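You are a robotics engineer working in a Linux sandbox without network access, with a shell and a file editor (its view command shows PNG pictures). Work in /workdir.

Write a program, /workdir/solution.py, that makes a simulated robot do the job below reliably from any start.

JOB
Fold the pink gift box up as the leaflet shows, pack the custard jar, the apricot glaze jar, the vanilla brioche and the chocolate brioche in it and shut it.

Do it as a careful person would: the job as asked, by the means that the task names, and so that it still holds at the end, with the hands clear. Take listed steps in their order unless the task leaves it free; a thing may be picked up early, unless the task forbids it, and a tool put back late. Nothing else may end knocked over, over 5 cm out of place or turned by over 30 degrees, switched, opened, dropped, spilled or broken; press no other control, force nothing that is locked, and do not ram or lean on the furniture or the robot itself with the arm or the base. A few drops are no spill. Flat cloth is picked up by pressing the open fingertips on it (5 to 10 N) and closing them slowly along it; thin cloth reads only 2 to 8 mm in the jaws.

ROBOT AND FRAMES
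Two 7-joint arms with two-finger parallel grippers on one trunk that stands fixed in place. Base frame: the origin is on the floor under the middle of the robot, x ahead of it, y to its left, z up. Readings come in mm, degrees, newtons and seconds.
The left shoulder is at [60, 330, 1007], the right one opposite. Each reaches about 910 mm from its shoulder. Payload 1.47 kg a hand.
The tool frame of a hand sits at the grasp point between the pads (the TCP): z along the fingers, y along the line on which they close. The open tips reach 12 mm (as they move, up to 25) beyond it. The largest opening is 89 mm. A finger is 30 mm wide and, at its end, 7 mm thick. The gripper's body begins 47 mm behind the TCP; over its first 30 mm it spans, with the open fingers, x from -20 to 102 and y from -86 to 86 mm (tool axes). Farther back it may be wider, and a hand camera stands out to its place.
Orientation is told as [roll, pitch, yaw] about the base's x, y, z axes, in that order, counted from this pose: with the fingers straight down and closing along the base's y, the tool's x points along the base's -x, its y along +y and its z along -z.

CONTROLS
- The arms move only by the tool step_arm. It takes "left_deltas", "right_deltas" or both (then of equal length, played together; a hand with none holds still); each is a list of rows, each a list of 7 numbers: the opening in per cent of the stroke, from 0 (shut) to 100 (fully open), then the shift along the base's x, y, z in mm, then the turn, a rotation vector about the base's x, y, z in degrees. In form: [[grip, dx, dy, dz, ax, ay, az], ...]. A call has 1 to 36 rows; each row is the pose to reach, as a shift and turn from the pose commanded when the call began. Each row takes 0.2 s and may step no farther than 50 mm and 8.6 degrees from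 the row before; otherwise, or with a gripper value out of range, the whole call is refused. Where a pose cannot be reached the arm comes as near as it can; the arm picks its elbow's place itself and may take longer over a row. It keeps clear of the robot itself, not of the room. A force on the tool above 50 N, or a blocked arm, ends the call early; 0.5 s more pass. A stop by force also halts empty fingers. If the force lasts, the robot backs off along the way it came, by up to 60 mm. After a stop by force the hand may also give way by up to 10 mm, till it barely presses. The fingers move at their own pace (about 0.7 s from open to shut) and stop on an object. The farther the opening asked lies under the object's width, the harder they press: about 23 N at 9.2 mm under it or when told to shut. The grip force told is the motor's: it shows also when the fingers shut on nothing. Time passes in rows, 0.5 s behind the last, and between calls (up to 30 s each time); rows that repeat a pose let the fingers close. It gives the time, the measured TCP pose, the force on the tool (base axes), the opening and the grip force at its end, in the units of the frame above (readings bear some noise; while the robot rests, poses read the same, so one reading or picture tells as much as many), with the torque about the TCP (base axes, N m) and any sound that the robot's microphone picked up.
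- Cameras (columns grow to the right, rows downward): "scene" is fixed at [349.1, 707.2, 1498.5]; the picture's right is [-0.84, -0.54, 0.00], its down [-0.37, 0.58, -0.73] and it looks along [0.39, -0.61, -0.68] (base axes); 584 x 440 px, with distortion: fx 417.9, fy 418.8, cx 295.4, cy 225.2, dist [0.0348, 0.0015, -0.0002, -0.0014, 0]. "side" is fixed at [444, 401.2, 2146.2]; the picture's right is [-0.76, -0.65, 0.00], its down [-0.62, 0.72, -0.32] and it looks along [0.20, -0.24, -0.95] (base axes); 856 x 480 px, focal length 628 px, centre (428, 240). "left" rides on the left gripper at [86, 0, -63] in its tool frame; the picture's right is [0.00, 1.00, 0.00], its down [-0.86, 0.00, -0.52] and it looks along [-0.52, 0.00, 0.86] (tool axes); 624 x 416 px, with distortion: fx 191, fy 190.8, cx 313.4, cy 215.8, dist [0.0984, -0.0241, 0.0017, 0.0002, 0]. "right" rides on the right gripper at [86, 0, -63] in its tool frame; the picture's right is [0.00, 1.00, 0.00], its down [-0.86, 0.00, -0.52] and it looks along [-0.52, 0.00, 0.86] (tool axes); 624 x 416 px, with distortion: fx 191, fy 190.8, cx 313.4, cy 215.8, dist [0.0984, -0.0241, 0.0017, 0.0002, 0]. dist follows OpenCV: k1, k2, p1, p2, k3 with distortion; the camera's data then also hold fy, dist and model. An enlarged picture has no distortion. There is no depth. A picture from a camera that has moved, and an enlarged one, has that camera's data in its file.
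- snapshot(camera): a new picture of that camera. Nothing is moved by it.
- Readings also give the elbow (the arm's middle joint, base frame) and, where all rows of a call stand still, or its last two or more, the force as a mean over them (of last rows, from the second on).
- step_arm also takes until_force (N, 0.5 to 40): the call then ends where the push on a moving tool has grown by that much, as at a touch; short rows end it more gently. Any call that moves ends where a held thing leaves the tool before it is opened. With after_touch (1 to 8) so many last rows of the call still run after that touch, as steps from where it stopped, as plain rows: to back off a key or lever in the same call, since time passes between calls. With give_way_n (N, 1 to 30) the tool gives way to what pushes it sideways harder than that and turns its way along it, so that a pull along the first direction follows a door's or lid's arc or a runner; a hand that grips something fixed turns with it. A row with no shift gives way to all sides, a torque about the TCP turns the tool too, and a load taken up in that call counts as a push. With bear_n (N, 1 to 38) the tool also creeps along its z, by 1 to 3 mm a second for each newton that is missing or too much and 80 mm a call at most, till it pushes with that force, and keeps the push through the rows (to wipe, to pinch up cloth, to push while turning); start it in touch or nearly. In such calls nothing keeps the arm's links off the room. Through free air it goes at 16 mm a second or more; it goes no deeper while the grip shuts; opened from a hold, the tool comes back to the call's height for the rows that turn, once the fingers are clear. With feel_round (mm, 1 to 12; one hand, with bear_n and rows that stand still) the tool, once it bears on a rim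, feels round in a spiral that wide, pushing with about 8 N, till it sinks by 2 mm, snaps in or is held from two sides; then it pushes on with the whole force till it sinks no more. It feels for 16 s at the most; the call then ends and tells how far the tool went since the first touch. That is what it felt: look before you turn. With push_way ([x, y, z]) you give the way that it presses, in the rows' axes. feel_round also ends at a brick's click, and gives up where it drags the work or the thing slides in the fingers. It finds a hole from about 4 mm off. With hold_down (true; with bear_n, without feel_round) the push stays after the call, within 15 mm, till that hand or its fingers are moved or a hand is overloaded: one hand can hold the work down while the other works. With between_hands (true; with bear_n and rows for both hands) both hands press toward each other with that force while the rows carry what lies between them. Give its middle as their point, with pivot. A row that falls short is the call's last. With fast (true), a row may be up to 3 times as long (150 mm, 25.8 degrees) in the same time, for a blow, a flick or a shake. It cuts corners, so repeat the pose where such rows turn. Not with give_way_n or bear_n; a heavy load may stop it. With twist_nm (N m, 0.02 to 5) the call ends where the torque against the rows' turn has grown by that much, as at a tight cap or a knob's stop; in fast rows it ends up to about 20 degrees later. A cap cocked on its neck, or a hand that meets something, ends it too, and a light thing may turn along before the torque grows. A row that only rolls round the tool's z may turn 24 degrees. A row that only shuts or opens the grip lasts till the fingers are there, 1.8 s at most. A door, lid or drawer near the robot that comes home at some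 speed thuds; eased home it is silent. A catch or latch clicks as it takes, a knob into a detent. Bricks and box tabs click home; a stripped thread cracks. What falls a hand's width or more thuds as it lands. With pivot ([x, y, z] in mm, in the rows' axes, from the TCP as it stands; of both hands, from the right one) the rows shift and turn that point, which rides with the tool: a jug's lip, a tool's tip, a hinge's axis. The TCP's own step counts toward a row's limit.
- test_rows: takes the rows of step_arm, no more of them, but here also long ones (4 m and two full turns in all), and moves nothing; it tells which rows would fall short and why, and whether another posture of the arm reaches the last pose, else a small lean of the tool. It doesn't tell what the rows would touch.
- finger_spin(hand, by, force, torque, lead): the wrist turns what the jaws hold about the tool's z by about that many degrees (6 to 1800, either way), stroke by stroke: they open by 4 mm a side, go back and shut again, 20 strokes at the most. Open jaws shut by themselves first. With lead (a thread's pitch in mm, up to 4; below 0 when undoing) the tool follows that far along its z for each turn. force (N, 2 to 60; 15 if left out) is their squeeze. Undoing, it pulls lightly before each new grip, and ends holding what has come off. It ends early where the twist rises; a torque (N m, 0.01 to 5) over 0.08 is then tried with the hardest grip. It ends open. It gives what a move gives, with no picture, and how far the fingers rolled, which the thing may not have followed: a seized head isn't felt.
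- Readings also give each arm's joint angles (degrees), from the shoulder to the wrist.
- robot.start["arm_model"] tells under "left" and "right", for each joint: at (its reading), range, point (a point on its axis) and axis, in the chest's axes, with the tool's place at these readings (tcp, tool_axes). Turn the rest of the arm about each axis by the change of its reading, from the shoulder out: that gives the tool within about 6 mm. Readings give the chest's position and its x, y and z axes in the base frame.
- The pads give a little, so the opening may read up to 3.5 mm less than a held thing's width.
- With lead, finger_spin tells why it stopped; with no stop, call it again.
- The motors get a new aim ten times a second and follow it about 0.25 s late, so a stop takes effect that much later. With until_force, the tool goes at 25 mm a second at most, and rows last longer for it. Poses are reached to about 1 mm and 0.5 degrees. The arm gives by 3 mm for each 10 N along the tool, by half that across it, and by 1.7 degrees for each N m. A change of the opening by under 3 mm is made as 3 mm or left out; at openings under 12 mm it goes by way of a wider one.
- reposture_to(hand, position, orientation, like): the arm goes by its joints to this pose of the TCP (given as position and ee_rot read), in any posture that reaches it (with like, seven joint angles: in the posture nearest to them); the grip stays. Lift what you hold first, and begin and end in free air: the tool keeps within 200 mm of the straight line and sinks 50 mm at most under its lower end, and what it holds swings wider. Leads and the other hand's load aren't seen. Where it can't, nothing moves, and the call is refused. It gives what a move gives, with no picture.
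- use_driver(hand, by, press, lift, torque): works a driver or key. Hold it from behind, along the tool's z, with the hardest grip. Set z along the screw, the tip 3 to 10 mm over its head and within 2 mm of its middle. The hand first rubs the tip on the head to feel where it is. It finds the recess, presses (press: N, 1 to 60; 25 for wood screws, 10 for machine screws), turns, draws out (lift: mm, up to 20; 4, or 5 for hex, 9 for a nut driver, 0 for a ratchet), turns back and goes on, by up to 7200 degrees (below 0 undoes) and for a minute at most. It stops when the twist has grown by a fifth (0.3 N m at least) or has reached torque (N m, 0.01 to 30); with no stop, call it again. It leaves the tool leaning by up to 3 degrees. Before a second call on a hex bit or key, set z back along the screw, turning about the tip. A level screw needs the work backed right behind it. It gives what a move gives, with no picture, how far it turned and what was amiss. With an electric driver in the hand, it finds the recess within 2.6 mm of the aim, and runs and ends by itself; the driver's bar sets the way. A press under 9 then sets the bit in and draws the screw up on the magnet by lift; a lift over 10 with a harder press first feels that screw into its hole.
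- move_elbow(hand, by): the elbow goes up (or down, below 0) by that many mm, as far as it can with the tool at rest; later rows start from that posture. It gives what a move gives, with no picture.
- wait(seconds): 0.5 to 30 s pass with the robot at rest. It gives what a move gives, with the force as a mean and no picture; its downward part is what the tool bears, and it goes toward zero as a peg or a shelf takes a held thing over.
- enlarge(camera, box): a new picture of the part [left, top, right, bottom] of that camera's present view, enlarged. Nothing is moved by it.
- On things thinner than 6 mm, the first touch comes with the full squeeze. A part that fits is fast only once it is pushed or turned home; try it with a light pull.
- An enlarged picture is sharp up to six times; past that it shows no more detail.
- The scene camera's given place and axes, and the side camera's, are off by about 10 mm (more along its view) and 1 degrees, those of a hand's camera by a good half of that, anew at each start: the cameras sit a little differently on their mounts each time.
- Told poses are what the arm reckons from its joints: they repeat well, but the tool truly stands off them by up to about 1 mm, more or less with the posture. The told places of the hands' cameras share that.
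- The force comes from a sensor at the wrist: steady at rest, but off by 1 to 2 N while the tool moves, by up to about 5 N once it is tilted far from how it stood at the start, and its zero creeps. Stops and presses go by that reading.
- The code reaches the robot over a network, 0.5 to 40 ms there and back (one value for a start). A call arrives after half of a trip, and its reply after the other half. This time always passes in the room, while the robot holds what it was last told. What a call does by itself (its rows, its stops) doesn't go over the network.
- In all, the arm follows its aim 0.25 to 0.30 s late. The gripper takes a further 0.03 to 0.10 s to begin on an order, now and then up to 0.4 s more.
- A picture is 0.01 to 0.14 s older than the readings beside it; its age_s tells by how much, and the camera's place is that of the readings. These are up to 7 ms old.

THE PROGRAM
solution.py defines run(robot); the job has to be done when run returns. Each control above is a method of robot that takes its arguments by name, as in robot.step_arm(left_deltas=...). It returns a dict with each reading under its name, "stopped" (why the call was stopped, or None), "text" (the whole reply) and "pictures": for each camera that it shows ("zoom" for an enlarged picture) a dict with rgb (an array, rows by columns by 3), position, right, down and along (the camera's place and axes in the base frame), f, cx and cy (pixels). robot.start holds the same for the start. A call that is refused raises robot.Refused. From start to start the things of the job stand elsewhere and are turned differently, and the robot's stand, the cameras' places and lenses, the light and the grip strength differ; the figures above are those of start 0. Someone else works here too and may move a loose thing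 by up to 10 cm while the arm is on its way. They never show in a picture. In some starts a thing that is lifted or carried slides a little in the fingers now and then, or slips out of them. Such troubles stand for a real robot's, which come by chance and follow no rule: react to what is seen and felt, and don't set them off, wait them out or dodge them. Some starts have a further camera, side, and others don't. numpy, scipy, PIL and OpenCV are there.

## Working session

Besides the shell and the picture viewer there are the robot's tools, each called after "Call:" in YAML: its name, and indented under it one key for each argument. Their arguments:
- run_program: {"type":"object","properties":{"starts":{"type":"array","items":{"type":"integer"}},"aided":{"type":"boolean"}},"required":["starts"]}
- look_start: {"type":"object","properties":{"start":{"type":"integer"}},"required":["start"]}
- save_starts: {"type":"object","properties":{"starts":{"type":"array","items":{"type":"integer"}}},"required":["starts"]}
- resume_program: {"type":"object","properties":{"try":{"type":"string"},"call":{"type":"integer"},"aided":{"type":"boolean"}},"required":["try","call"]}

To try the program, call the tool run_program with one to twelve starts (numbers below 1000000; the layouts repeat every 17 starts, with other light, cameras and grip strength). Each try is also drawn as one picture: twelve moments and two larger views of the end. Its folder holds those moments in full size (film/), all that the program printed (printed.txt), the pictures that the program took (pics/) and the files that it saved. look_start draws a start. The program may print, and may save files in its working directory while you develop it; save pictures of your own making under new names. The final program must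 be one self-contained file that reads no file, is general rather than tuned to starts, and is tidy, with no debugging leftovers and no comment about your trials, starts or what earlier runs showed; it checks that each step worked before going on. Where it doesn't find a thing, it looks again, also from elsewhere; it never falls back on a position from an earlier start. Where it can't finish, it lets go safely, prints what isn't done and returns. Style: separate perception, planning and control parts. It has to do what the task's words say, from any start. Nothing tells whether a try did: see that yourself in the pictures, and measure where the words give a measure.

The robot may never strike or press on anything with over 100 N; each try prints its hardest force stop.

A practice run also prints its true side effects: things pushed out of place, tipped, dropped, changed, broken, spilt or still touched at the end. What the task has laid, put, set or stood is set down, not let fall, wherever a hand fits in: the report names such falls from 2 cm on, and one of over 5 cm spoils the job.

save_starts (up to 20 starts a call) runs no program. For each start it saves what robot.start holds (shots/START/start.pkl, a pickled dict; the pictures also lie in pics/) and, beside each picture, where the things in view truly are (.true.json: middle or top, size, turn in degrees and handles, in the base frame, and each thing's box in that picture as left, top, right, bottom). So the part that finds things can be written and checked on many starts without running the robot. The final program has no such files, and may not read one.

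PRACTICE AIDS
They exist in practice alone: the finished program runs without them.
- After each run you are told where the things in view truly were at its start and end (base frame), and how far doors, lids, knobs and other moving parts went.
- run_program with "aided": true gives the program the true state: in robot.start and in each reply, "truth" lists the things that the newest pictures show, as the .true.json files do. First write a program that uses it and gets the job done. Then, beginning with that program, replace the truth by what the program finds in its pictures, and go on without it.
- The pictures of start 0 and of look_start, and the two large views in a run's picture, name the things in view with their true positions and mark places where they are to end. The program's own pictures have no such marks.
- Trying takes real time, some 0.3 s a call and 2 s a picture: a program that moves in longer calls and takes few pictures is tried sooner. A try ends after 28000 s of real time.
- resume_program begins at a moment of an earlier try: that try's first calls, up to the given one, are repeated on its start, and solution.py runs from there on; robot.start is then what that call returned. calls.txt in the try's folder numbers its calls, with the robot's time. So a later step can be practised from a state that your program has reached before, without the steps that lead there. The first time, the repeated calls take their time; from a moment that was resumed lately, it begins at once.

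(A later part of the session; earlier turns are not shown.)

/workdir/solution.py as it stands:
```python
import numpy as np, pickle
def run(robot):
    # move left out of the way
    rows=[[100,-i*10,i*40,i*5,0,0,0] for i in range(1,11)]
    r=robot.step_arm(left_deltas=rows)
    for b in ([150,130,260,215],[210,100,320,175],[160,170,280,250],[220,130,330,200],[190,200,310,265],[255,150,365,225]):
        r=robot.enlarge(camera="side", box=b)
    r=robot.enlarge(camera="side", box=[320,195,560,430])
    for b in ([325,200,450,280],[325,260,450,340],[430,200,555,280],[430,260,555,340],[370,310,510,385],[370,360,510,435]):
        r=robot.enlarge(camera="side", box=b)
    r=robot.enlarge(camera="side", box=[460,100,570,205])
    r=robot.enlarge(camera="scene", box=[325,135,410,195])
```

View /workdir/view/rect.png

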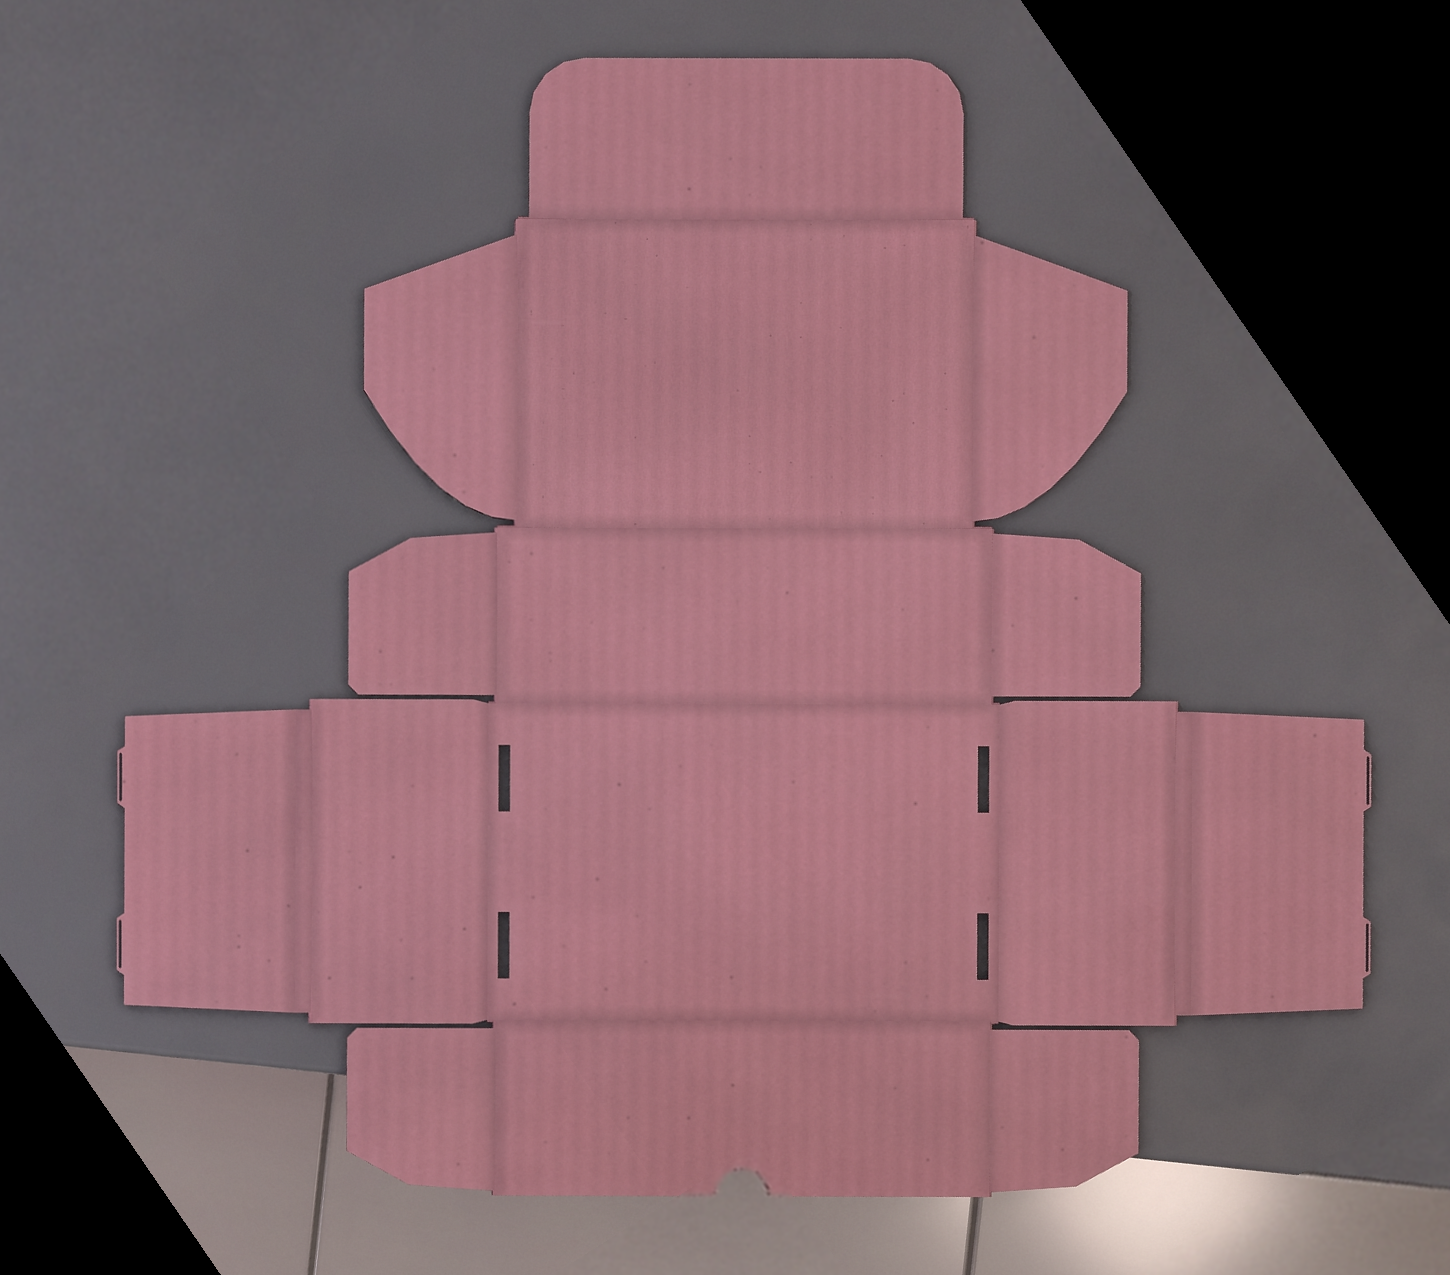

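```bash
cd /workdir; python3 -c "
from PIL import Image
a=Image.open('runs/003_start0/pics/015_zoom.png').convert('RGB');b=Image.open('runs/003_start0/pics/016_zoom.png').convert('RGB')
m=Image.new('RGB',(a.width+b.width,480)); m.paste(a,(0,0)); m.paste(b,(a.width,0)); m.save('view/tray.png')"
```

```text
(no output)
```

View /workdir/view/tray.png

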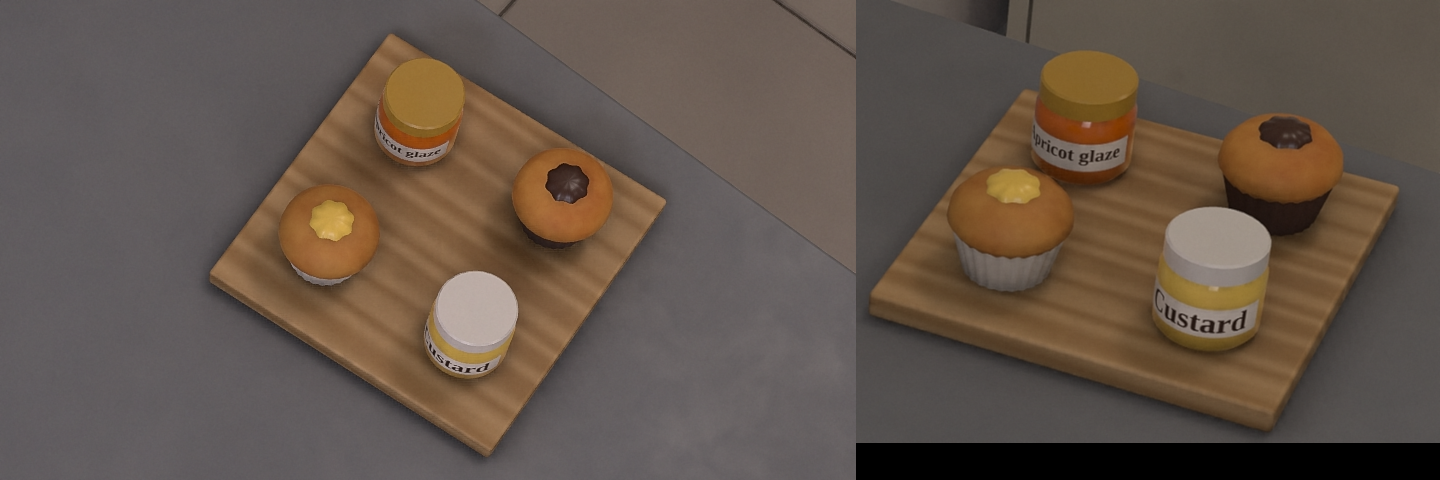

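```bash
cd /workdir; pip list 2>/dev/null | head -40; which gcc g++ cc
mkdir -p src; cat > src/exp_lib.py <<'E'
import numpy as np, pickle
from scipy.spatial.transform import Rotation as Rot

R0 = np.diag([-1.0, 1.0, -1.0])
HANDS = ("left", "right")
def unit(v):
    v = np.asarray(v, float); return v / np.linalg.norm(v)
def rot(axis, deg): return Rot.from_rotvec(unit(axis) * np.radians(deg)).as_matrix()
def rotvec(R): return np.degrees(Rot.from_matrix(R).as_rotvec())
def from_rpy(rpy): return Rot.from_euler("xyz", rpy, degrees=True).as_matrix() @ R0
def to_rpy(R): return Rot.from_matrix(R @ R0.T).as_euler("xyz", degrees=True)
def tip_len(w): return 55 * np.cos(np.arcsin((w / 2 - 9) / 55)) - 29.9
def axes(z, x):
    z = unit(z); x = np.asarray(x, float); x = unit(x - z * (x @ z)); return np.column_stack([x, np.cross(z, x), z])

class Pose:
    def __init__(s, p, R, w): s.p = np.array(p, float); s.R = np.array(R, float); s.w = float(w)
    def shifted(s, d): return Pose(s.p + np.asarray(d, float), s.R, s.w)
    def opened(s, w): return Pose(s.p, s.R, w)
    def turned(s, axis, deg, about):
        Q = rot(axis, deg); return Pose(about + Q @ (s.p - about), Q @ s.R, s.w)

class Rig:
    def __init__(s, robot):
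        s.robot = robot; s.r = robot.start; s.cmd = {}; s.truth = {}
        s.note(robot.start)
        for h in HANDS: s.sync(h, True)
    def note(s, r):
        if "left_position" in r: s.r = r
        for t in r.get("truth") or []: s.truth[t["name"].replace("pink gift box", "").strip() or "box"] = t
        s.fresh = [t["name"].replace("pink gift box", "").strip() or "box" for t in r.get("truth") or []]
        return r
    def meas(s, h): return Pose(s.r[h + "_position"], from_rpy(s.r[h + "_ee_rot"]), s.r[h + "_opening"])
    def sync(s, h, w=False):
        m = s.meas(h)
        if not w: m.w = s.cmd[h].w
        s.cmd[h] = m
    def force(s, h): return np.array(s.r[h + "_wrist_force"])
    def rows(s, h, poses):
        c = s.cmd[h]
        return [[float(np.clip(q.w / 0.889, 0, 100))] + [float(a) for a in q.p - c.p] + [float(a) for a in rotvec(q.R @ c.R.T)] for q in poses]
    def dense(s, paths, mm, deg):
        n = max(len(p) for p in paths.values()); out = {h: [] for h in paths}
        for i in range(n):
            seg = {h: (s.cmd[h] if i == 0 else p[min(i - 1, len(p) - 1)], p[min(i, len(p) - 1)]) for h, p in paths.items()}
            k = max(int(np.ceil(max(np.linalg.norm(b.p - a.p) / mm, np.linalg.norm(rotvec(b.R @ a.R.T)) / deg, 1e-6) - 1e-9)) for a, b in seg.values())
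            k = max(k, 1)
            for h, (a, b) in seg.items():
                v = Rot.from_matrix(b.R @ a.R.T).as_rotvec()
                for j in range(1, k + 1):
                    t = j / k
                    out[h].append(Pose(a.p + t * (b.p - a.p), Rot.from_rotvec(v * t).as_matrix() @ a.R, b.w))
        return out
    def go(s, mm=35, deg=8, say=None, opts={}, **paths):
        paths = {h: (p if isinstance(p, list) else [p]) for h, p in paths.items()}
        d = s.dense(paths, mm, deg); n = len(next(iter(d.values()))); i = 0
        while i < n:
            j = min(n, i + 20)
            r = s.note(s.robot.step_arm(**{h + "_deltas": s.rows(h, q[i:j]) for h, q in d.items()}, **opts))
            for h, q in d.items(): s.cmd[h] = q[j - 1]
            extra = [l for l in r["text"].split("\n") if not l.startswith(("left_", "right_", "chest", "time", "left joints", "right joints"))]
            if extra: print("   !", " | ".join(extra)[:400])
            if r["stopped"]:
                for h in d: s.sync(h)
                break
            i = j
        if say: s.report(say, list(paths))
        return r
    def report(s, say, hands=HANDS):
        o = f"{say} t={s.r['time']}"
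        for h in HANDS:
            m = s.meas(h)
            o += f" {h[0]}: F{np.round(s.force(h),1).tolist()}"
            if h in hands: o += f" e{np.round(m.p - s.cmd[h].p,1).tolist()} w{m.w:.1f}"
        print(o)
    def angles(s, only=None):
        ab = lambda n: "".join(w[0] for w in n.split()).upper() if n not in ("lid",) else "lid"
        b = s.truth["box"]
        print("      box", b["centre"], b["yaw"], b["tilt"], " ".join(f"{ab(n)}={s.truth[n]['now']:.0f}" for n in s.fresh if "now" in s.truth[n] and (abs(s.truth[n]['now']) > 0.5)))
    def zoom(s, cam, point, mm):
        c = s.robot.start["pictures"].get(cam) or s.cams[cam]
        d = np.asarray(point) - c["position"]; z = d @ c["along"]
        x = c["cx"] + c["f"] * (d @ c["right"]) / z; y = c["cy"] + c["f"] * (d @ c["down"]) / z; r = c["f"] * mm / z
        H, W = c["rgb"].shape[:2]
        return s.note(s.robot.enlarge(camera=cam, box=[int(max(0, x - r)), int(max(0, y - r)), int(min(W, x + r)), int(min(H, y + r))]))
    def frame(s):
        b = s.truth["box"]; Q = rot([0, 0, 1], b["yaw"] + 90); o = np.array([b["centre"][0], b["centre"][1], 740.0])
        return o, Q

def hand(fr, tip, z, x, w=0, off=(0, 0)):
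    """pose with the fingertips' middle (plus tool x,y offset) at tip; all in box frame"""
    o, Q = fr; R = Q @ axes(z, x)
    return Pose(o + Q @ np.asarray(tip, float) - R @ np.array([off[0], off[1], tip_len(w)]), R, w)
def lean(d, deg):
    """tool z that points down and by deg toward horizontal direction d"""
    a = np.radians(deg); d = unit([d[0], d[1], 0]); return d * np.sin(a) + np.array([0, 0, -np.cos(a)])
E
cat > /tmp/e1.py <<'E'
def run(robot):
    g = Rig(robot); fr = g.frame()
    # gripper portraits
    L = Pose([520, 250, 900], axes([0,0,-1],[-0.3924,0.6141,0])@np.eye(3), 88.9)
    L = Pose([520, 250, 900], axes([0,0,-1],[0.3924,-0.6141,0]), 88.9)
    g.go(left=L, say="pos")
    Rr = Pose([520, -30, 960], axes([0,1,-0.55],[0,0,1]), 88.9)
    print(robot.test_rows(right_deltas=g.rows("right",[Rr]))["text"])
    L = Pose([520, 250, 900], axes([0,0,-1],[0,1,0]), 88.9)
    g.go(left=Pose(L.p,axes([0,0,-1],[1,0,0]),88.9)); g.go(left=L, say="L")
    g.go(right=Pose([520, -30, 1000], axes([0,1,-0.2],[0,0,-1]), 88.9), say="R")
    robot.snapshot(camera="right")
    robot.enlarge(camera="right", box=[200,100,430,330])
    g.zoom("scene", L.p+[0,0,80], 130)
    g.go(left=[L.opened(0)]*2, say="shut")
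    robot.enlarge(camera="right", box=[200,100,430,330])
    g.zoom("scene", L.p+[0,0,80], 130)
    g.go(left=Pose(L.p,axes([0,0,-1],[1,0,0]),0))
    robot.enlarge(camera="right", box=[200,100,430,330])
    print(g.r["text"])
E
cat src/exp_lib.py /tmp/e1.py > solution.py
```

```text
which: no gcc in (/usr/local/sbin:/usr/local/bin:/usr/sbin:/usr/bin:/sbin:/bin)
which: no g++ in (/usr/local/sbin:/usr/local/bin:/usr/sbin:/usr/bin:/sbin:/bin)
which: no cc in (/usr/local/sbin:/usr/local/bin:/usr/sbin:/usr/bin:/sbin:/bin)
```

Call:
run_program:
  starts: [0]
  aided: true

```text
start 0: the program ran to its end; ended at 17 s after 13 calls; force stops 0; side effects: none; picture: runs/004_start0/film.png
truly, at the start (base frame, mm): pink gift box middle [562.0, 131.0, 741.0], turned -84.0 degrees; custard jar middle [673.0, -223.0, 774.0], turned -175.0 degrees; pink gift box inside top [566.0, 132.0, 743.0], turned -84.0 degrees; apricot glaze jar middle [771.0, -304.0, 774.0], turned -175.0 degrees; vanilla brioche middle [762.0, -215.0, 774.0], turned 5.0 degrees; chocolate brioche middle [681.0, -313.0, 774.0], turned 5.0 degrees; pink gift box front wall middle [463.0, 121.0, 741.0], turned to 0.0 degrees (shut 90.0, open 0.0); pink gift box right front ear middle [477.0, -7.0, 741.0], turned to 0.0 degrees (shut 90.0, open 0.0); pink gift box left front ear middle [451.0, 249.0, 741.0], turned to -0.0 degrees (shut 90.0, open 0.0); pink gift box right outer wall middle [576.0, -7.0, 741.0], turned to 0.0 degrees (shut 90.0, open 0.0); pink gift box left outer wall middle [548.0, 270.0, 741.0], turned to 0.0 degrees (shut 90.0, open 0.0); pink gift box right wall top middle [580.0, -46.0, 741.0], turned to 0.0 degrees (shut 90.0, open 0.0); pink gift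 box back wall middle [661.0, 141.0, 741.0], turned to -0.0 degrees (shut 90.0, open 0.0); pink gift box left wall top middle [544.0, 308.0, 741.0], turned to 0.0 degrees (shut 90.0, open 0.0); pink gift box right inner wall middle [584.0, -84.0, 741.0], turned to 0.0 degrees (shut 90.0, open 0.0); pink gift box right back ear middle [673.0, 13.0, 741.0], turned to 0.0 degrees (shut 90.0, open 0.0)
truly, at the end (base frame, mm): pink gift box middle [562.0, 131.0, 741.0], turned -84.0 degrees; custard jar middle [673.0, -223.0, 774.0], turned -175.0 degrees; pink gift box inside top [566.0, 132.0, 743.0], turned -84.0 degrees; apricot glaze jar middle [771.0, -304.0, 774.0], turned -175.0 degrees; vanilla brioche middle [762.0, -215.0, 774.0], turned 5.0 degrees; chocolate brioche middle [681.0, -313.0, 774.0], turned 5.0 degrees; pink gift box left outer wall middle [548.0, 270.0, 741.0], turned to 0.0 degrees (shut 90.0, open 0.0); pink gift box left wall top middle [544.0, 308.0, 741.0], turned to 0.0 degrees (shut 90.0, open 0.0); pink gift box left front ear middle [451.0, 249.0, 741.0], turned to -0.0 degrees (shut 90.0, open 0.0); pink gift box left inner wall middle [540.0, 346.0, 741.0], turned to 0.0 degrees (shut 90.0, open 0.0); pink gift box left back ear middle [647.0, 269.0, 741.0], turned to 0.0 degrees (shut 90.0, open 0.0); pink gift box front wall middle [463.0, 121.0, 741.0], turned to 0.0 degrees (shut 90.0, open 0.0); pink gift box back wall middle [661.0, 141.0, 741.0], turned to -0.0 degrees (shut 90.0, open 0.0); pink gift box left lid wing middle [747.0, 270.0, 741.0], turned to 0.0 degrees (shut 90.0, open 0.0); pink gift box right front ear middle [477.0, -7.0, 741.0], turned to 0.0 degrees (shut 90.0, open 0.0); pink gift box right inner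 wall middle [584.0, -84.0, 741.0], turned to 0.0 degrees (shut 90.0, open 0.0)
truly, parts that move: pink gift box front wall turns from 90 (shut) to 0 (open) degrees: 0 at the start, 0 to 0 on the way, 0 at the end; pink gift box right front ear turns from 90 (shut) to 0 (open) degrees: 0 at the start, 0 to 0 on the way, 0 at the end; pink gift box left front ear turns from 90 (shut) to 0 (open) degrees: -0 at the start, -0 to -0 on the way, -0 at the end; pink gift box right outer wall turns from 90 (shut) to 0 (open) degrees: 0 at the start, 0 to 0 on the way, 0 at the end; pink gift box left outer wall turns from 90 (shut) to 0 (open) degrees: 0 at the start, 0 to 0 on the way, 0 at the end; pink gift box right wall top turns from 90 (shut) to 0 (open) degrees: 0 at the start, 0 to 0 on the way, 0 at the end; pink gift box back wall turns from 90 (shut) to 0 (open) degrees: -0 at the start, -0 to -0 on the way, -0 at the end; pink gift box left wall top turns from 90 (shut) to 0 (open) degrees: 0 at the start, 0 to 0 on the way, 0 at the end
pos t=3.8 l: F[0.1, 0.0, 0.0] e[0.2, -0.3, 0.2] w88.9 r: F[0.2, -0.2, 0.1]
every row is in reach
L t=8.8 l: F[-0.2, 0.0, 0.1] e[-0.1, -0.4, -0.1] w88.9 r: F[0.1, -0.2, 0.0]
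   ! right hand out of reach, approached as far as the arm can: row 12 (row 12: joint 2, 7 at its end (1 is at the shoulder); short by 18.0 mm and 7.0 degrees)
R t=12.0 l: F[0.2, 0.2, 0.1] r: F[-0.3, -0.1, -0.7] e[-37.3, -60.6, 21.6] w88.9
shut t=13.6 l: F[0.1, 0.0, 0.2] e[0.0, -0.1, -0.1] w0.0 r: F[-0.1, 0.0, -0.5]
time: 16.5
left_position: [520.0, 250.1, 899.8]
left_ee_rot: [-0.1, -0.1, 179.9]
left_wrist_force: [-0.1, 0.0, 0.0]
left_ft_torque: [0.0, 0.0, 0.0]
left_opening: 0.0
left_gripper_force: 16.5
left_joint angles: [14.9, 4.1, -5.1, 123.8, 0.4, 52.3, 9.5]
left_elbow: [132.0, 315.9, 1295.8]
right_position: [482.5, -90.9, 1021.8]
right_ee_rot: [24.4, -57.6, 47.0]
right_wrist_force: [-0.2, 0.0, -0.6]
right_ft_torque: [0.04, -0.03, -0.03]
right_opening: 88.9
right_gripper_force: 0.1
right_joint angles: [112.9, -115.7, -69.1, 137.6, -83.2, 62.5, -175.4]
right_elbow: [211.1, -562.1, 896.9]
left joints allow a turn about the tool's z of: [180.0, -160.0]
chest position: [-0.1, 0.0, 1007.1]
chest axes: [[1.0, 0.0, 0.0], [0.0, 1.0, 0.0], [0.0, 0.0, 1.0]]
```

```bash
cd /workdir; cat > sheet.py <<'E'
import sys,glob,os
from PIL import Image, ImageDraw
# sheet.py run_glob cols width [pattern...]
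d=sorted(glob.glob('runs/'+sys.argv[1]+'*'))[-1]; cols=int(sys.argv[2]); W=int(sys.argv[3])
fs=sorted(f for f in glob.glob(d+'/pics/*.png') if not os.path.basename(f).startswith('000'))
if len(sys.argv)>4:
    sel=eval(sys.argv[4]); fs=fs[sel] if isinstance(sel,slice) else [fs[i] for i in sel]
H=int(W*0.72); rows=(len(fs)+cols-1)//cols
m=Image.new('RGB',(cols*W,rows*H))
for i,f in enumerate(fs):
    im=Image.open(f).convert('RGB'); s=min(W/im.width,H/im.height); im=im.resize((int(im.width*s),int(im.height*s)),Image.LANCZOS)
    im=im.point(lambda v:int(255*(v/255)**0.8))
    ImageDraw.Draw(im).text((3,3),os.path.basename(f)[:-4],fill=(255,255,0)); m.paste(im,((i%cols)*W,(i//cols)*H))
m.save('view/s.png'); print(len(fs))
E
python3 sheet.py 004 3 600
```

```text
6
```

View /workdir/view/s.png

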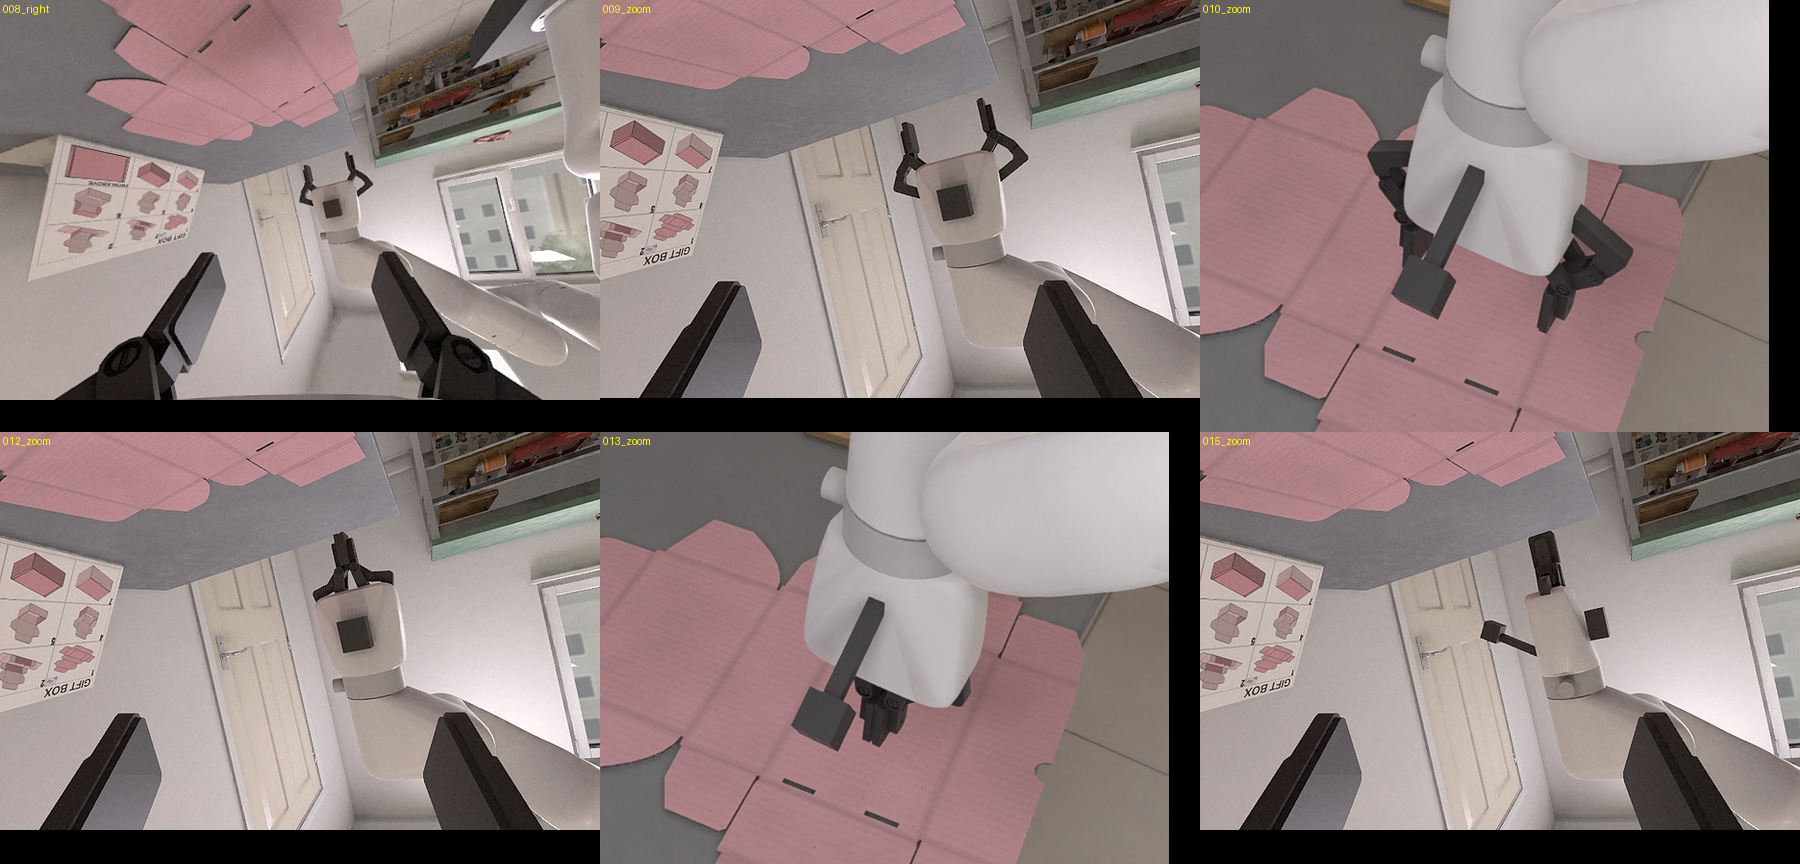

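```bash
cd /workdir; cat > /tmp/e2.py <<'E'
def touch(g,h,d,f=3,mm=2):
    r=g.go(**{h:g.cmd[h].shifted(d)},mm=mm,opts=dict(until_force=f)); return r
def W(fr,p): return fr[0]+fr[1]@np.array(p,float)
def tipof(g,h,fr):
    m=g.meas(h); return np.round(fr[1].T@(m.p+m.R[:,2]*tip_len(m.w)-fr[0]),1)
def run(robot):
    g = Rig(robot); fr = g.frame()
    Rh = lambda z: hand(fr,[0,0,z],lean([0,1],20),[-1,0,0])
    Lh = lambda v,z,l=0: hand(fr,[0,v,z],lean([0,-1],l),[-1,0,0])
    g.go(left=Lh(270,100)); g.go(right=Rh(100),say="above")
    g.go(left=Lh(270,10),right=Rh(15),say="near")
    touch(g,"right",[0,0,-15],6,1.5); g.report("Rtouch"); print(tipof(g,"right",fr))
    touch(g,"left",[0,0,-15],3,1); g.report("Ltouch"); print(tipof(g,"left",fr))
    g.note(robot.wait(seconds=0.5)); g.report("wait")
    g.go(right=g.cmd["right"].shifted([0,0,-2]),say="press")
    z0=tipof(g,"left",fr)[2]+0.8
    g.go(left=Lh(262,z0),say="slide")
    g.zoom("scene",W(fr,[0,230,10]),100); g.angles()
    for v in (256,255,254,253):
        g.go(left=Lh(v,z0),mm=1,say=f"v{v}"); g.angles()
    g.zoom("scene",W(fr,[0,230,10]),100)
    for a in (1,2,4,7,10,15,20,30,45,60):
        v=103+150*np.cos(np.radians(a)); z=z0+150*np.sin(np.radians(a))
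        g.go(left=Lh(v,z),mm=5,say=f"a{a}"); g.angles()
        if a in (4,15,45): g.zoom("scene",W(fr,[0,200,30]),130)
    g.go(left=Lh(290,160),say="away"); g.angles()
    g.note(robot.wait(seconds=5)); g.angles()
    g.zoom("scene",W(fr,[0,200,30]),130)
E
cat src/exp_lib.py /tmp/e2.py > solution.py
```

```text
(no output)
```

Call:
run_program:
  starts: [0]
  aided: true

```text
start 0: the program ran to its end; ended at 39 s after 30 calls; force stops 0; side effects: giftbox is still touched; picture: runs/005_start0/film.png
truly, at the start (base frame, mm): pink gift box middle [562.0, 131.0, 741.0], turned -84.0 degrees; custard jar middle [673.0, -223.0, 774.0], turned -175.0 degrees; pink gift box inside top [566.0, 132.0, 743.0], turned -84.0 degrees; apricot glaze jar middle [771.0, -304.0, 774.0], turned -175.0 degrees; vanilla brioche middle [762.0, -215.0, 774.0], turned 5.0 degrees; chocolate brioche middle [681.0, -313.0, 774.0], turned 5.0 degrees; pink gift box front wall middle [463.0, 121.0, 741.0], turned to 0.0 degrees (shut 90.0, open 0.0); pink gift box right front ear middle [477.0, -7.0, 741.0], turned to 0.0 degrees (shut 90.0, open 0.0); pink gift box left front ear middle [451.0, 249.0, 741.0], turned to -0.0 degrees (shut 90.0, open 0.0); pink gift box right outer wall middle [576.0, -7.0, 741.0], turned to 0.0 degrees (shut 90.0, open 0.0); pink gift box left outer wall middle [548.0, 270.0, 741.0], turned to 0.0 degrees (shut 90.0, open 0.0); pink gift box right wall top middle [580.0, -46.0, 741.0], turned to 0.0 degrees (shut 90.0, open 0.0); pink gift box back wall middle [661.0, 141.0, 741.0], turned to -0.0 degrees (shut 90.0, open 0.0); pink gift box left wall top middle [544.0, 308.0, 741.0], turned to 0.0 degrees (shut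 90.0, open 0.0); pink gift box right inner wall middle [584.0, -84.0, 741.0], turned to 0.0 degrees (shut 90.0, open 0.0); pink gift box right back ear middle [673.0, 13.0, 741.0], turned to 0.0 degrees (shut 90.0, open 0.0)
truly, at the end (base frame, mm): pink gift box middle [563.0, 129.0, 741.0], turned -84.0 degrees; custard jar middle [673.0, -223.0, 774.0], turned -175.0 degrees; pink gift box inside top [567.0, 130.0, 743.0], turned -84.0 degrees; apricot glaze jar middle [771.0, -304.0, 774.0], turned -175.0 degrees; vanilla brioche middle [762.0, -215.0, 774.0], turned 5.0 degrees; chocolate brioche middle [681.0, -313.0, 774.0], turned 5.0 degrees; pink gift box front wall middle [465.0, 119.0, 742.0], turned to 0.0 degrees (shut 90.0, open 0.0); pink gift box back wall middle [663.0, 140.0, 741.0], turned to -0.0 degrees (shut 90.0, open 0.0); pink gift box right outer wall middle [578.0, -9.0, 742.0], turned to 0.0 degrees (shut 90.0, open 0.0); pink gift box left outer wall middle [549.0, 268.0, 742.0], turned to 0.0 degrees (shut 90.0, open 0.0); pink gift box right front ear middle [479.0, -9.0, 742.0], turned to 0.0 degrees (shut 90.0, open 0.0); pink gift box right back ear middle [675.0, 12.0, 742.0], turned to 0.0 degrees (shut 90.0, open 0.0); pink gift box left front ear middle [452.0, 247.0, 742.0], turned to 0.0 degrees (shut 90.0, open 0.0); pink gift box left back ear middle [648.0, 268.0, 742.0], turned to 0.0 degrees (shut 90.0, open 0.0); pink gift box right wall top middle [582.0, -47.0, 742.0], turned to -0.0 degrees (shut 90.0, open 0.0); pink gift box left wall top middle [545.0, 306.0, 742.0], turned to 0.7 degrees (shut 90.0, open 0.0)
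truly, parts that move: pink gift box front wall turns from 90 (shut) to 0 (open) degrees: 0 at the start, 0 to 0 on the way, 0 at the end; pink gift box right front ear turns from 90 (shut) to 0 (open) degrees: 0 at the start, 0 to 0 on the way, 0 at the end; pink gift box left front ear turns from 90 (shut) to 0 (open) degrees: -0 at the start, -0 to -0 on the way, 0 at the end; pink gift box right outer wall turns from 90 (shut) to 0 (open) degrees: 0 at the start, 0 to 0 on the way, 0 at the end; pink gift box left outer wall turns from 90 (shut) to 0 (open) degrees: 0 at the start, 0 to 4.4 on the way, 0 at the end; pink gift box right wall top turns from 90 (shut) to 0 (open) degrees: 0 at the start, 0 to 0 on the way, -0 at the end; pink gift box back wall turns from 90 (shut) to 0 (open) degrees: -0 at the start, -0 to -0 on the way, -0 at the end; pink gift box left wall top turns from 90 (shut) to 0 (open) degrees: 0 at the start, 0 to 2.7 on the way, 0.7 at the end
and): the force on the tool changed by as much as was asked; the commanded pose now lies on the row's line, as far along as the tool got
Ltouch t=13.2 l: F[0.0, 0.0, 0.2] e[0.0, 0.0, 0.0] w0.0 r: F[0.0, 0.0, 0.4] e[-0.1, -0.1, 0.1] w0.0
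[ 0.000e+00  2.692e+02 -1.000e-01]
wait t=14.2 l: F[0.1, 0.0, 0.1] e[0.1, 0.0, 0.1] w0.0 r: F[0.0, -0.1, 0.2] e[-0.1, -0.1, 0.1] w0.0
press t=15.0 l: F[0.1, -0.1, 0.2] r: F[-0.6, -1.0, 2.7] e[0.0, 0.0, 1.9] w0.0
slide t=15.7 l: F[0.1, 0.3, 0.3] e[-0.4, 0.9, 0.6] w0.0 r: F[-0.4, -0.5, 2.5]
      box [562.0, 132.0, 741.0] -84.0 0 
v256 t=17.5 l: F[0.4, 1.5, -0.1] e[-0.1, 1.1, 0.4] w0.0 r: F[-0.5, -1.1, 2.8]
      box [563.0, 132.0, 741.0] -84.0 0 
v255 t=18.2 l: F[-0.6, 2.3, -0.1] e[-0.2, 1.7, 0.3] w0.0 r: F[-0.4, -1.4, 2.9]
      box [563.0, 131.0, 741.0] -84.0 0 
v254 t=18.9 l: F[-0.6, 3.0, 0.2] e[0.1, 1.2, 0.5] w0.0 r: F[-0.5, -2.6, 3.9]
      box [563.0, 130.0, 741.0] -84.0 0 
v253 t=19.7 l: F[-0.2, 3.1, 0.1] e[-0.3, 1.4, 0.3] w0.0 r: F[-0.1, -1.9, 2.9]
      box [563.0, 129.0, 741.0] -84.0 0 
a1 t=20.4 l: F[-0.8, 2.4, 0.1] e[-0.1, 1.5, -0.2] w0.0 r: F[-0.1, -2.1, 3.1]
      box [563.0, 129.0, 741.0] -84.0 0 LOW=1
a2 t=21.1 l: F[-0.7, 2.3, 0.2] e[-0.3, 1.4, 0.3] w0.0 r: F[0.0, -1.9, 3.0]
      box [563.0, 129.0, 741.0] -84.0 0 LIW=1 LWT=1 LOW=1
a4 t=22.1 l: F[0.0, 2.9, 0.4] e[0.0, 0.8, -0.0] w0.0 r: F[0.0, -2.0, 3.0]
      box [564.0, 129.0, 741.0] -84.0 0 LIW=2 LWT=2 LOW=2
a7 t=23.0 l: F[-0.1, 1.2, -0.4] e[0.2, 0.7, 0.2] w0.0 r: F[0.2, -1.9, 3.1]
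      box [564.0, 129.0, 741.0] -84.0 0 LIW=2 LWT=3 LOW=4
a10 t=24.0 l: F[0.0, -0.2, 0.0] e[0.2, 0.6, 0.1] w0.0 r: F[0.1, -1.7, 3.1]
      box [564.0, 129.0, 741.0] -84.0 0 LIW=1 LWT=1
a15 t=25.1 l: F[0.1, 0.1, 0.1] e[0.0, 0.7, 0.2] w0.0 r: F[0.4, -1.5, 2.8]
      box [564.0, 129.0, 741.0] -84.0 0 LIW=1 LWT=1
a20 t=26.2 l: F[0.0, 0.2, -0.1] e[-0.3, 0.6, 0.1] w0.0 r: F[0.6, -1.1, 3.0]
      box [564.0, 129.0, 741.0] -84.0 0 LIW=1 LWT=1
a30 t=28.0 l: F[0.1, 0.0, 0.2] e[-0.1, 0.3, 0.2] w0.0 r: F[0.6, -1.1, 3.1]
      box [564.0, 129.0, 741.0] -84.0 0 LIW=1 LWT=1
a45 t=30.1 l: F[-0.3, 0.0, -0.1] e[-0.2, -0.3, 0.1] w0.0 r: F[0.6, -1.0, 3.0]
      box [564.0, 129.0, 741.0] -84.0 0 LIW=1 LWT=1
a60 t=32.2 l: F[-0.3, 0.0, 0.1] e[0.0, 0.3, -0.2] w0.0 r: F[0.9, -0.6, 2.9]
      box [564.0, 129.0, 741.0] -84.0 0 LWT=1 LIW=1
away t=33.7 l: F[-0.2, 0.2, 0.1] e[-0.3, 0.7, 0.0] w0.0 r: F[0.7, -1.1, 3.0]
      box [563.0, 129.0, 741.0] -84.0 0 LWT=1
      box [563.0, 129.0, 741.0] -84.0 0 LWT=1
```

```bash
cd /workdir; head -12 runs/005_start0/printed.txt; python3 sheet.py 005 3 560
```

```text
above t=6.6 l: F[-0.1, 0.1, 0.0] r: F[-0.3, -0.1, -0.1] e[-0.4, -0.3, -0.1] w0.0
near t=7.7 l: F[0.0, -0.3, -0.1] e[0.2, -0.1, -0.5] w0.0 r: F[-0.1, 0.0, -0.1] e[-0.1, 0.5, 0.4] w0.0
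   ! stopped in row 10 (right hand): the force on the tool changed by as much as was asked; the commanded pose now lies on the row's line, as far along as the tool got
Rtouch t=10.4 l: F[-0.2, -0.2, 0.1] e[0.0, -0.2, -0.1] w0.0 r: F[0.0, -0.2, 1.0] e[0.0, 0.0, 0.0] w0.0
[0.5 0.1 4.5]
   ! stopped in row 12 (left hand): the force on the tool changed by as much as was asked; the commanded pose now lies on the row's line, as far along as the tool got
Ltouch t=13.2 l: F[0.0, 0.0, 0.2] e[0.0, 0.0, 0.0] w0.0 r: F[0.0, 0.0, 0.4] e[-0.1, -0.1, 0.1] w0.0
[ 0.000e+00  2.692e+02 -1.000e-01]
wait t=14.2 l: F[0.1, 0.0, 0.1] e[0.1, 0.0, 0.1] w0.0 r: F[0.0, -0.1, 0.2] e[-0.1, -0.1, 0.1] w0.0
press t=15.0 l: F[0.1, -0.1, 0.2] r: F[-0.6, -1.0, 2.7] e[0.0, 0.0, 1.9] w0.0
slide t=15.7 l: F[0.1, 0.3, 0.3] e[-0.4, 0.9, 0.6] w0.0 r: F[-0.4, -0.5, 2.5]
      box [562.0, 132.0, 741.0] -84.0 0 
6
```

View /workdir/view/s.png

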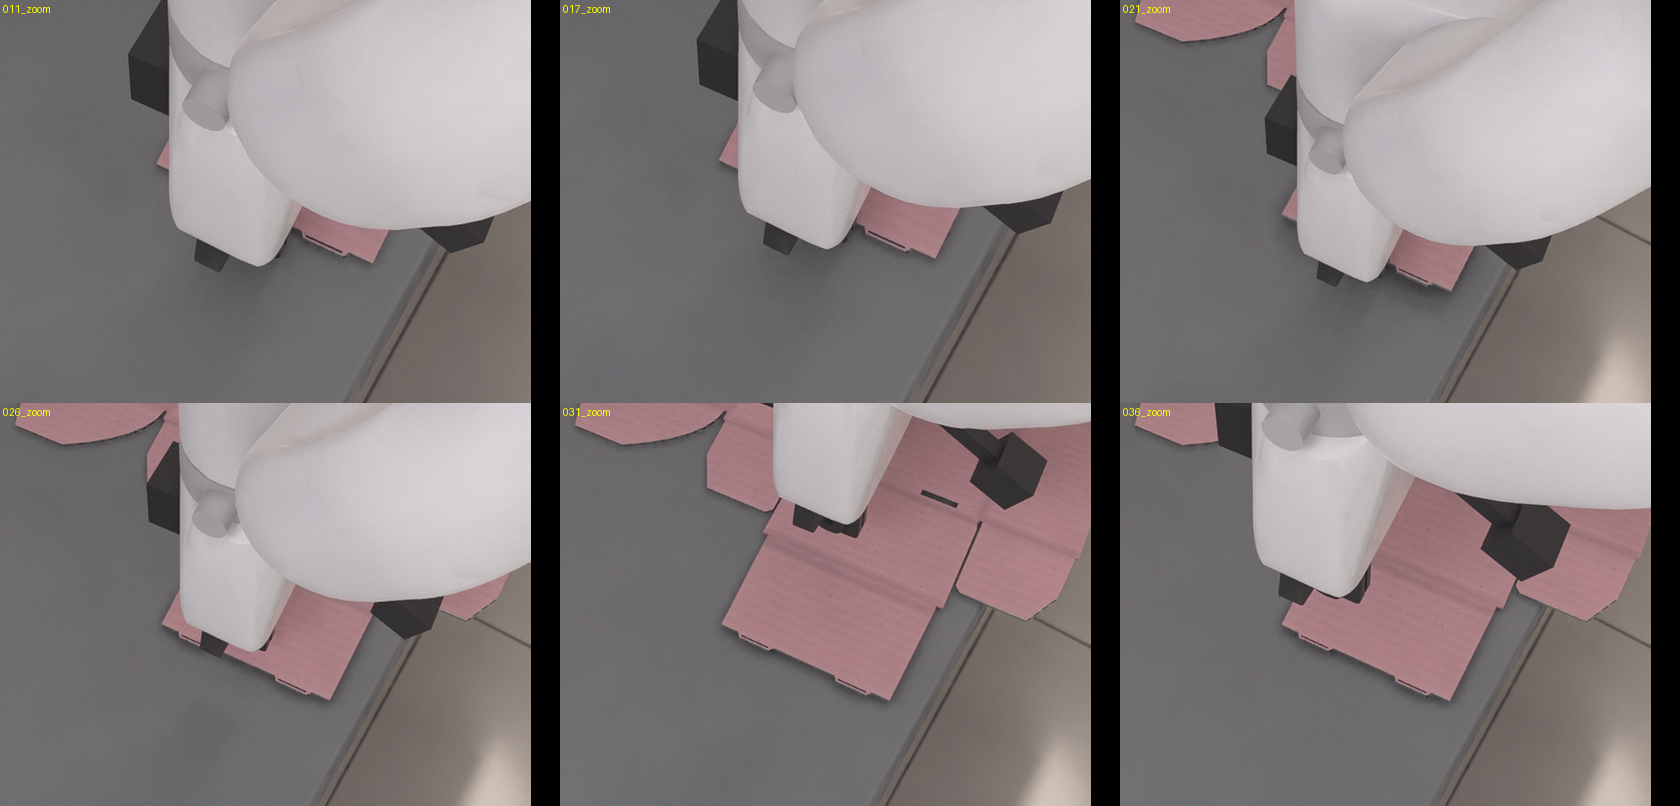

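```bash
cd /workdir; python3 - <<'E'
s=open('src/exp_lib.py').read()
old=s[s.index("    def dense("):s.index("    def go(")]
new='''    def dense(s, paths, mm, deg):
        n = max(len(p) for p in paths.values()); out = {h: [] for h in paths}
        for i in range(n):
            seg = {h: (s.cmd[h] if i == 0 else p[min(i - 1, len(p) - 1)], p[min(i, len(p) - 1)]) for h, p in paths.items()}
            st = {h: (swing_spin(h, a), swing_spin(h, b)) for h, (a, b) in seg.items()}
            k = max(1, max(int(np.ceil(max(np.linalg.norm(b.p - a.p) / mm, np.linalg.norm(st[h][1] - st[h][0]) / deg * 1.1) - 1e-9)) for h, (a, b) in seg.items()))
            for h, (a, b) in seg.items():
                for j in range(1, k + 1):
                    t = j / k; R = from_swing_spin(st[h][0] + t * (st[h][1] - st[h][0]))
                    ta, tb = a.p + a.R[:, 2] * 20, b.p + b.R[:, 2] * 20
                    out[h].append(Pose(ta + t * (tb - ta) - R[:, 2] * 20, R, b.w))
        return out
'''
s=s.replace(old,new)
s=s.replace("class Rig:",'''def swing_spin(h, q):
    z = q.R[:, 2]; ax = np.cross([0, 0, -1.0], z); n = np.linalg.norm(ax)
    sw = ax / n * np.arctan2(n, -z[2]) if n > 1e-9 else np.zeros(3)
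    T = Rot.from_rotvec(-sw).as_matrix() @ q.R @ R0.T
    psi = np.degrees(np.arctan2(T[1, 0], T[0, 0])); sg = 1 if h == "left" else -1
    wr = q.p - 150 * z
    az = np.degrees(np.arctan2(wr[1] - 330 * sg, wr[0] - 60))
    return np.array([np.degrees(sw[0]), np.degrees(sw[1]), az + sg * ((sg * (psi - az)) % 360)])
def from_swing_spin(v): return Rot.from_rotvec(np.radians([v[0], v[1], 0])).as_matrix() @ rot([0, 0, 1], v[2]) @ R0

class Rig:''')
s=s.replace('''            if extra: print("   !", " | ".join(extra)[:400])''','''            extra = [l for l in extra if "changed by as much" not in l]
            if extra: print("   !", " | ".join(extra)[:300])''')
s=s.replace('''        o = f"{say} t={s.r['time']}"
        for h in HANDS:
            m = s.meas(h)
            o += f" {h[0]}: F{np.round(s.force(h),1).tolist()}"
            if h in hands: o += f" e{np.round(m.p - s.cmd[h].p,1).tolist()} w{m.w:.1f}"
        print(o)''','''        Q = s.frame()[1]; f = lambda v: ",".join(f"{a:.1f}" for a in Q.T @ v)
        o = f"{say} #{s.robot._n}"
        for h in HANDS:
            m = s.meas(h)
            o += f" {h[0]}F({f(s.force(h))})"
            if h in hands and np.linalg.norm(m.p - s.cmd[h].p) > 1.5: o += f" e({f(m.p - s.cmd[h].p)})"
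            if h in hands and abs(m.w - s.cmd[h].w) > 0.5: o += f" w{m.w:.1f} g{s.r[h+'_gripper_force']}"
        print(o, s.angles())''')
s=s.replace('''        print("      box", b["centre"], b["yaw"], b["tilt"], " ".join(f"{ab(n)}={s.truth[n]['now']:.0f}" for n in s.fresh if "now" in s.truth[n] and (abs(s.truth[n]['now']) > 0.5)))''','''        return "| %d,%d,%d y%d t%d " % (*b["centre"], b["yaw"], b["tilt"]) + " ".join(f"{ab(n)}={s.truth[n]['now']:.0f}" for n in sorted(s.fresh) if "now" in s.truth[n] and (abs(s.truth[n]['now']) > 1.5))''')
s+='''
def touch(g,h,d,f=3,mm=2):
    return g.go(**{h:g.cmd[h].shifted(d)},mm=mm,opts=dict(until_force=f))
def W(fr,p): return fr[0]+fr[1]@np.array(p,float)
def tipof(g,h,fr):
    m=g.meas(h); return np.round(fr[1].T@(m.p+m.R[:,2]*tip_len(m.w)-fr[0]),1)
cos=lambda a: np.cos(np.radians(a)); sin=lambda a: np.sin(np.radians(a))
'''
open('src/exp_lib.py','w').write(s)
E
cat > /tmp/e3.py <<'E'
def run(robot):
    g = Rig(robot); fr = g.frame()
    Rh = lambda z: hand(fr,[35,-70,z],lean([0,1],25),[1,0,0])
    Lh = lambda u,z,l=0,v=70: hand(fr,[u,v,z],lean([0,-1],15)+[np.tan(np.radians(l)),0,0],[0,1,0])
    g.go(left=Lh(-160,150)); g.go(right=Rh(100),say="above")
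    g.go(left=Lh(-160,10),right=Rh(10),say="near")
    g.go(right=Rh(-2),mm=3,say="press")
    g.zoom("scene",W(fr,[-60,0,30]),200)
    g.go(left=[Lh(-160,-10),Lh(-130,-10)])
    def at(a,r=50): return Lh(-64-r*cos(a)-7*sin(a)-0, 1.5+r*sin(a)-2*cos(a))
    prev=0
    for top in (20,45,70,90,110,130):
        pts=[at(a) for a in np.arange(max(prev-45,0),top+1,5)]
        g.go(left=pts,say=f"fold{top}")
        g.note(robot.wait(seconds=0.5)); g.report("  hold",[])
        g.go(left=pts[::-1],say="  back")
        g.note(robot.wait(seconds=3)); g.report("  rest",[])
        prev=top
    g.zoom("scene",W(fr,[-60,0,30]),200)
    g.note(robot.wait(seconds=30)); g.report("  rest30",[])
E
cat src/exp_lib.py /tmp/e3.py > solution.py
```

```text
(no output)
```

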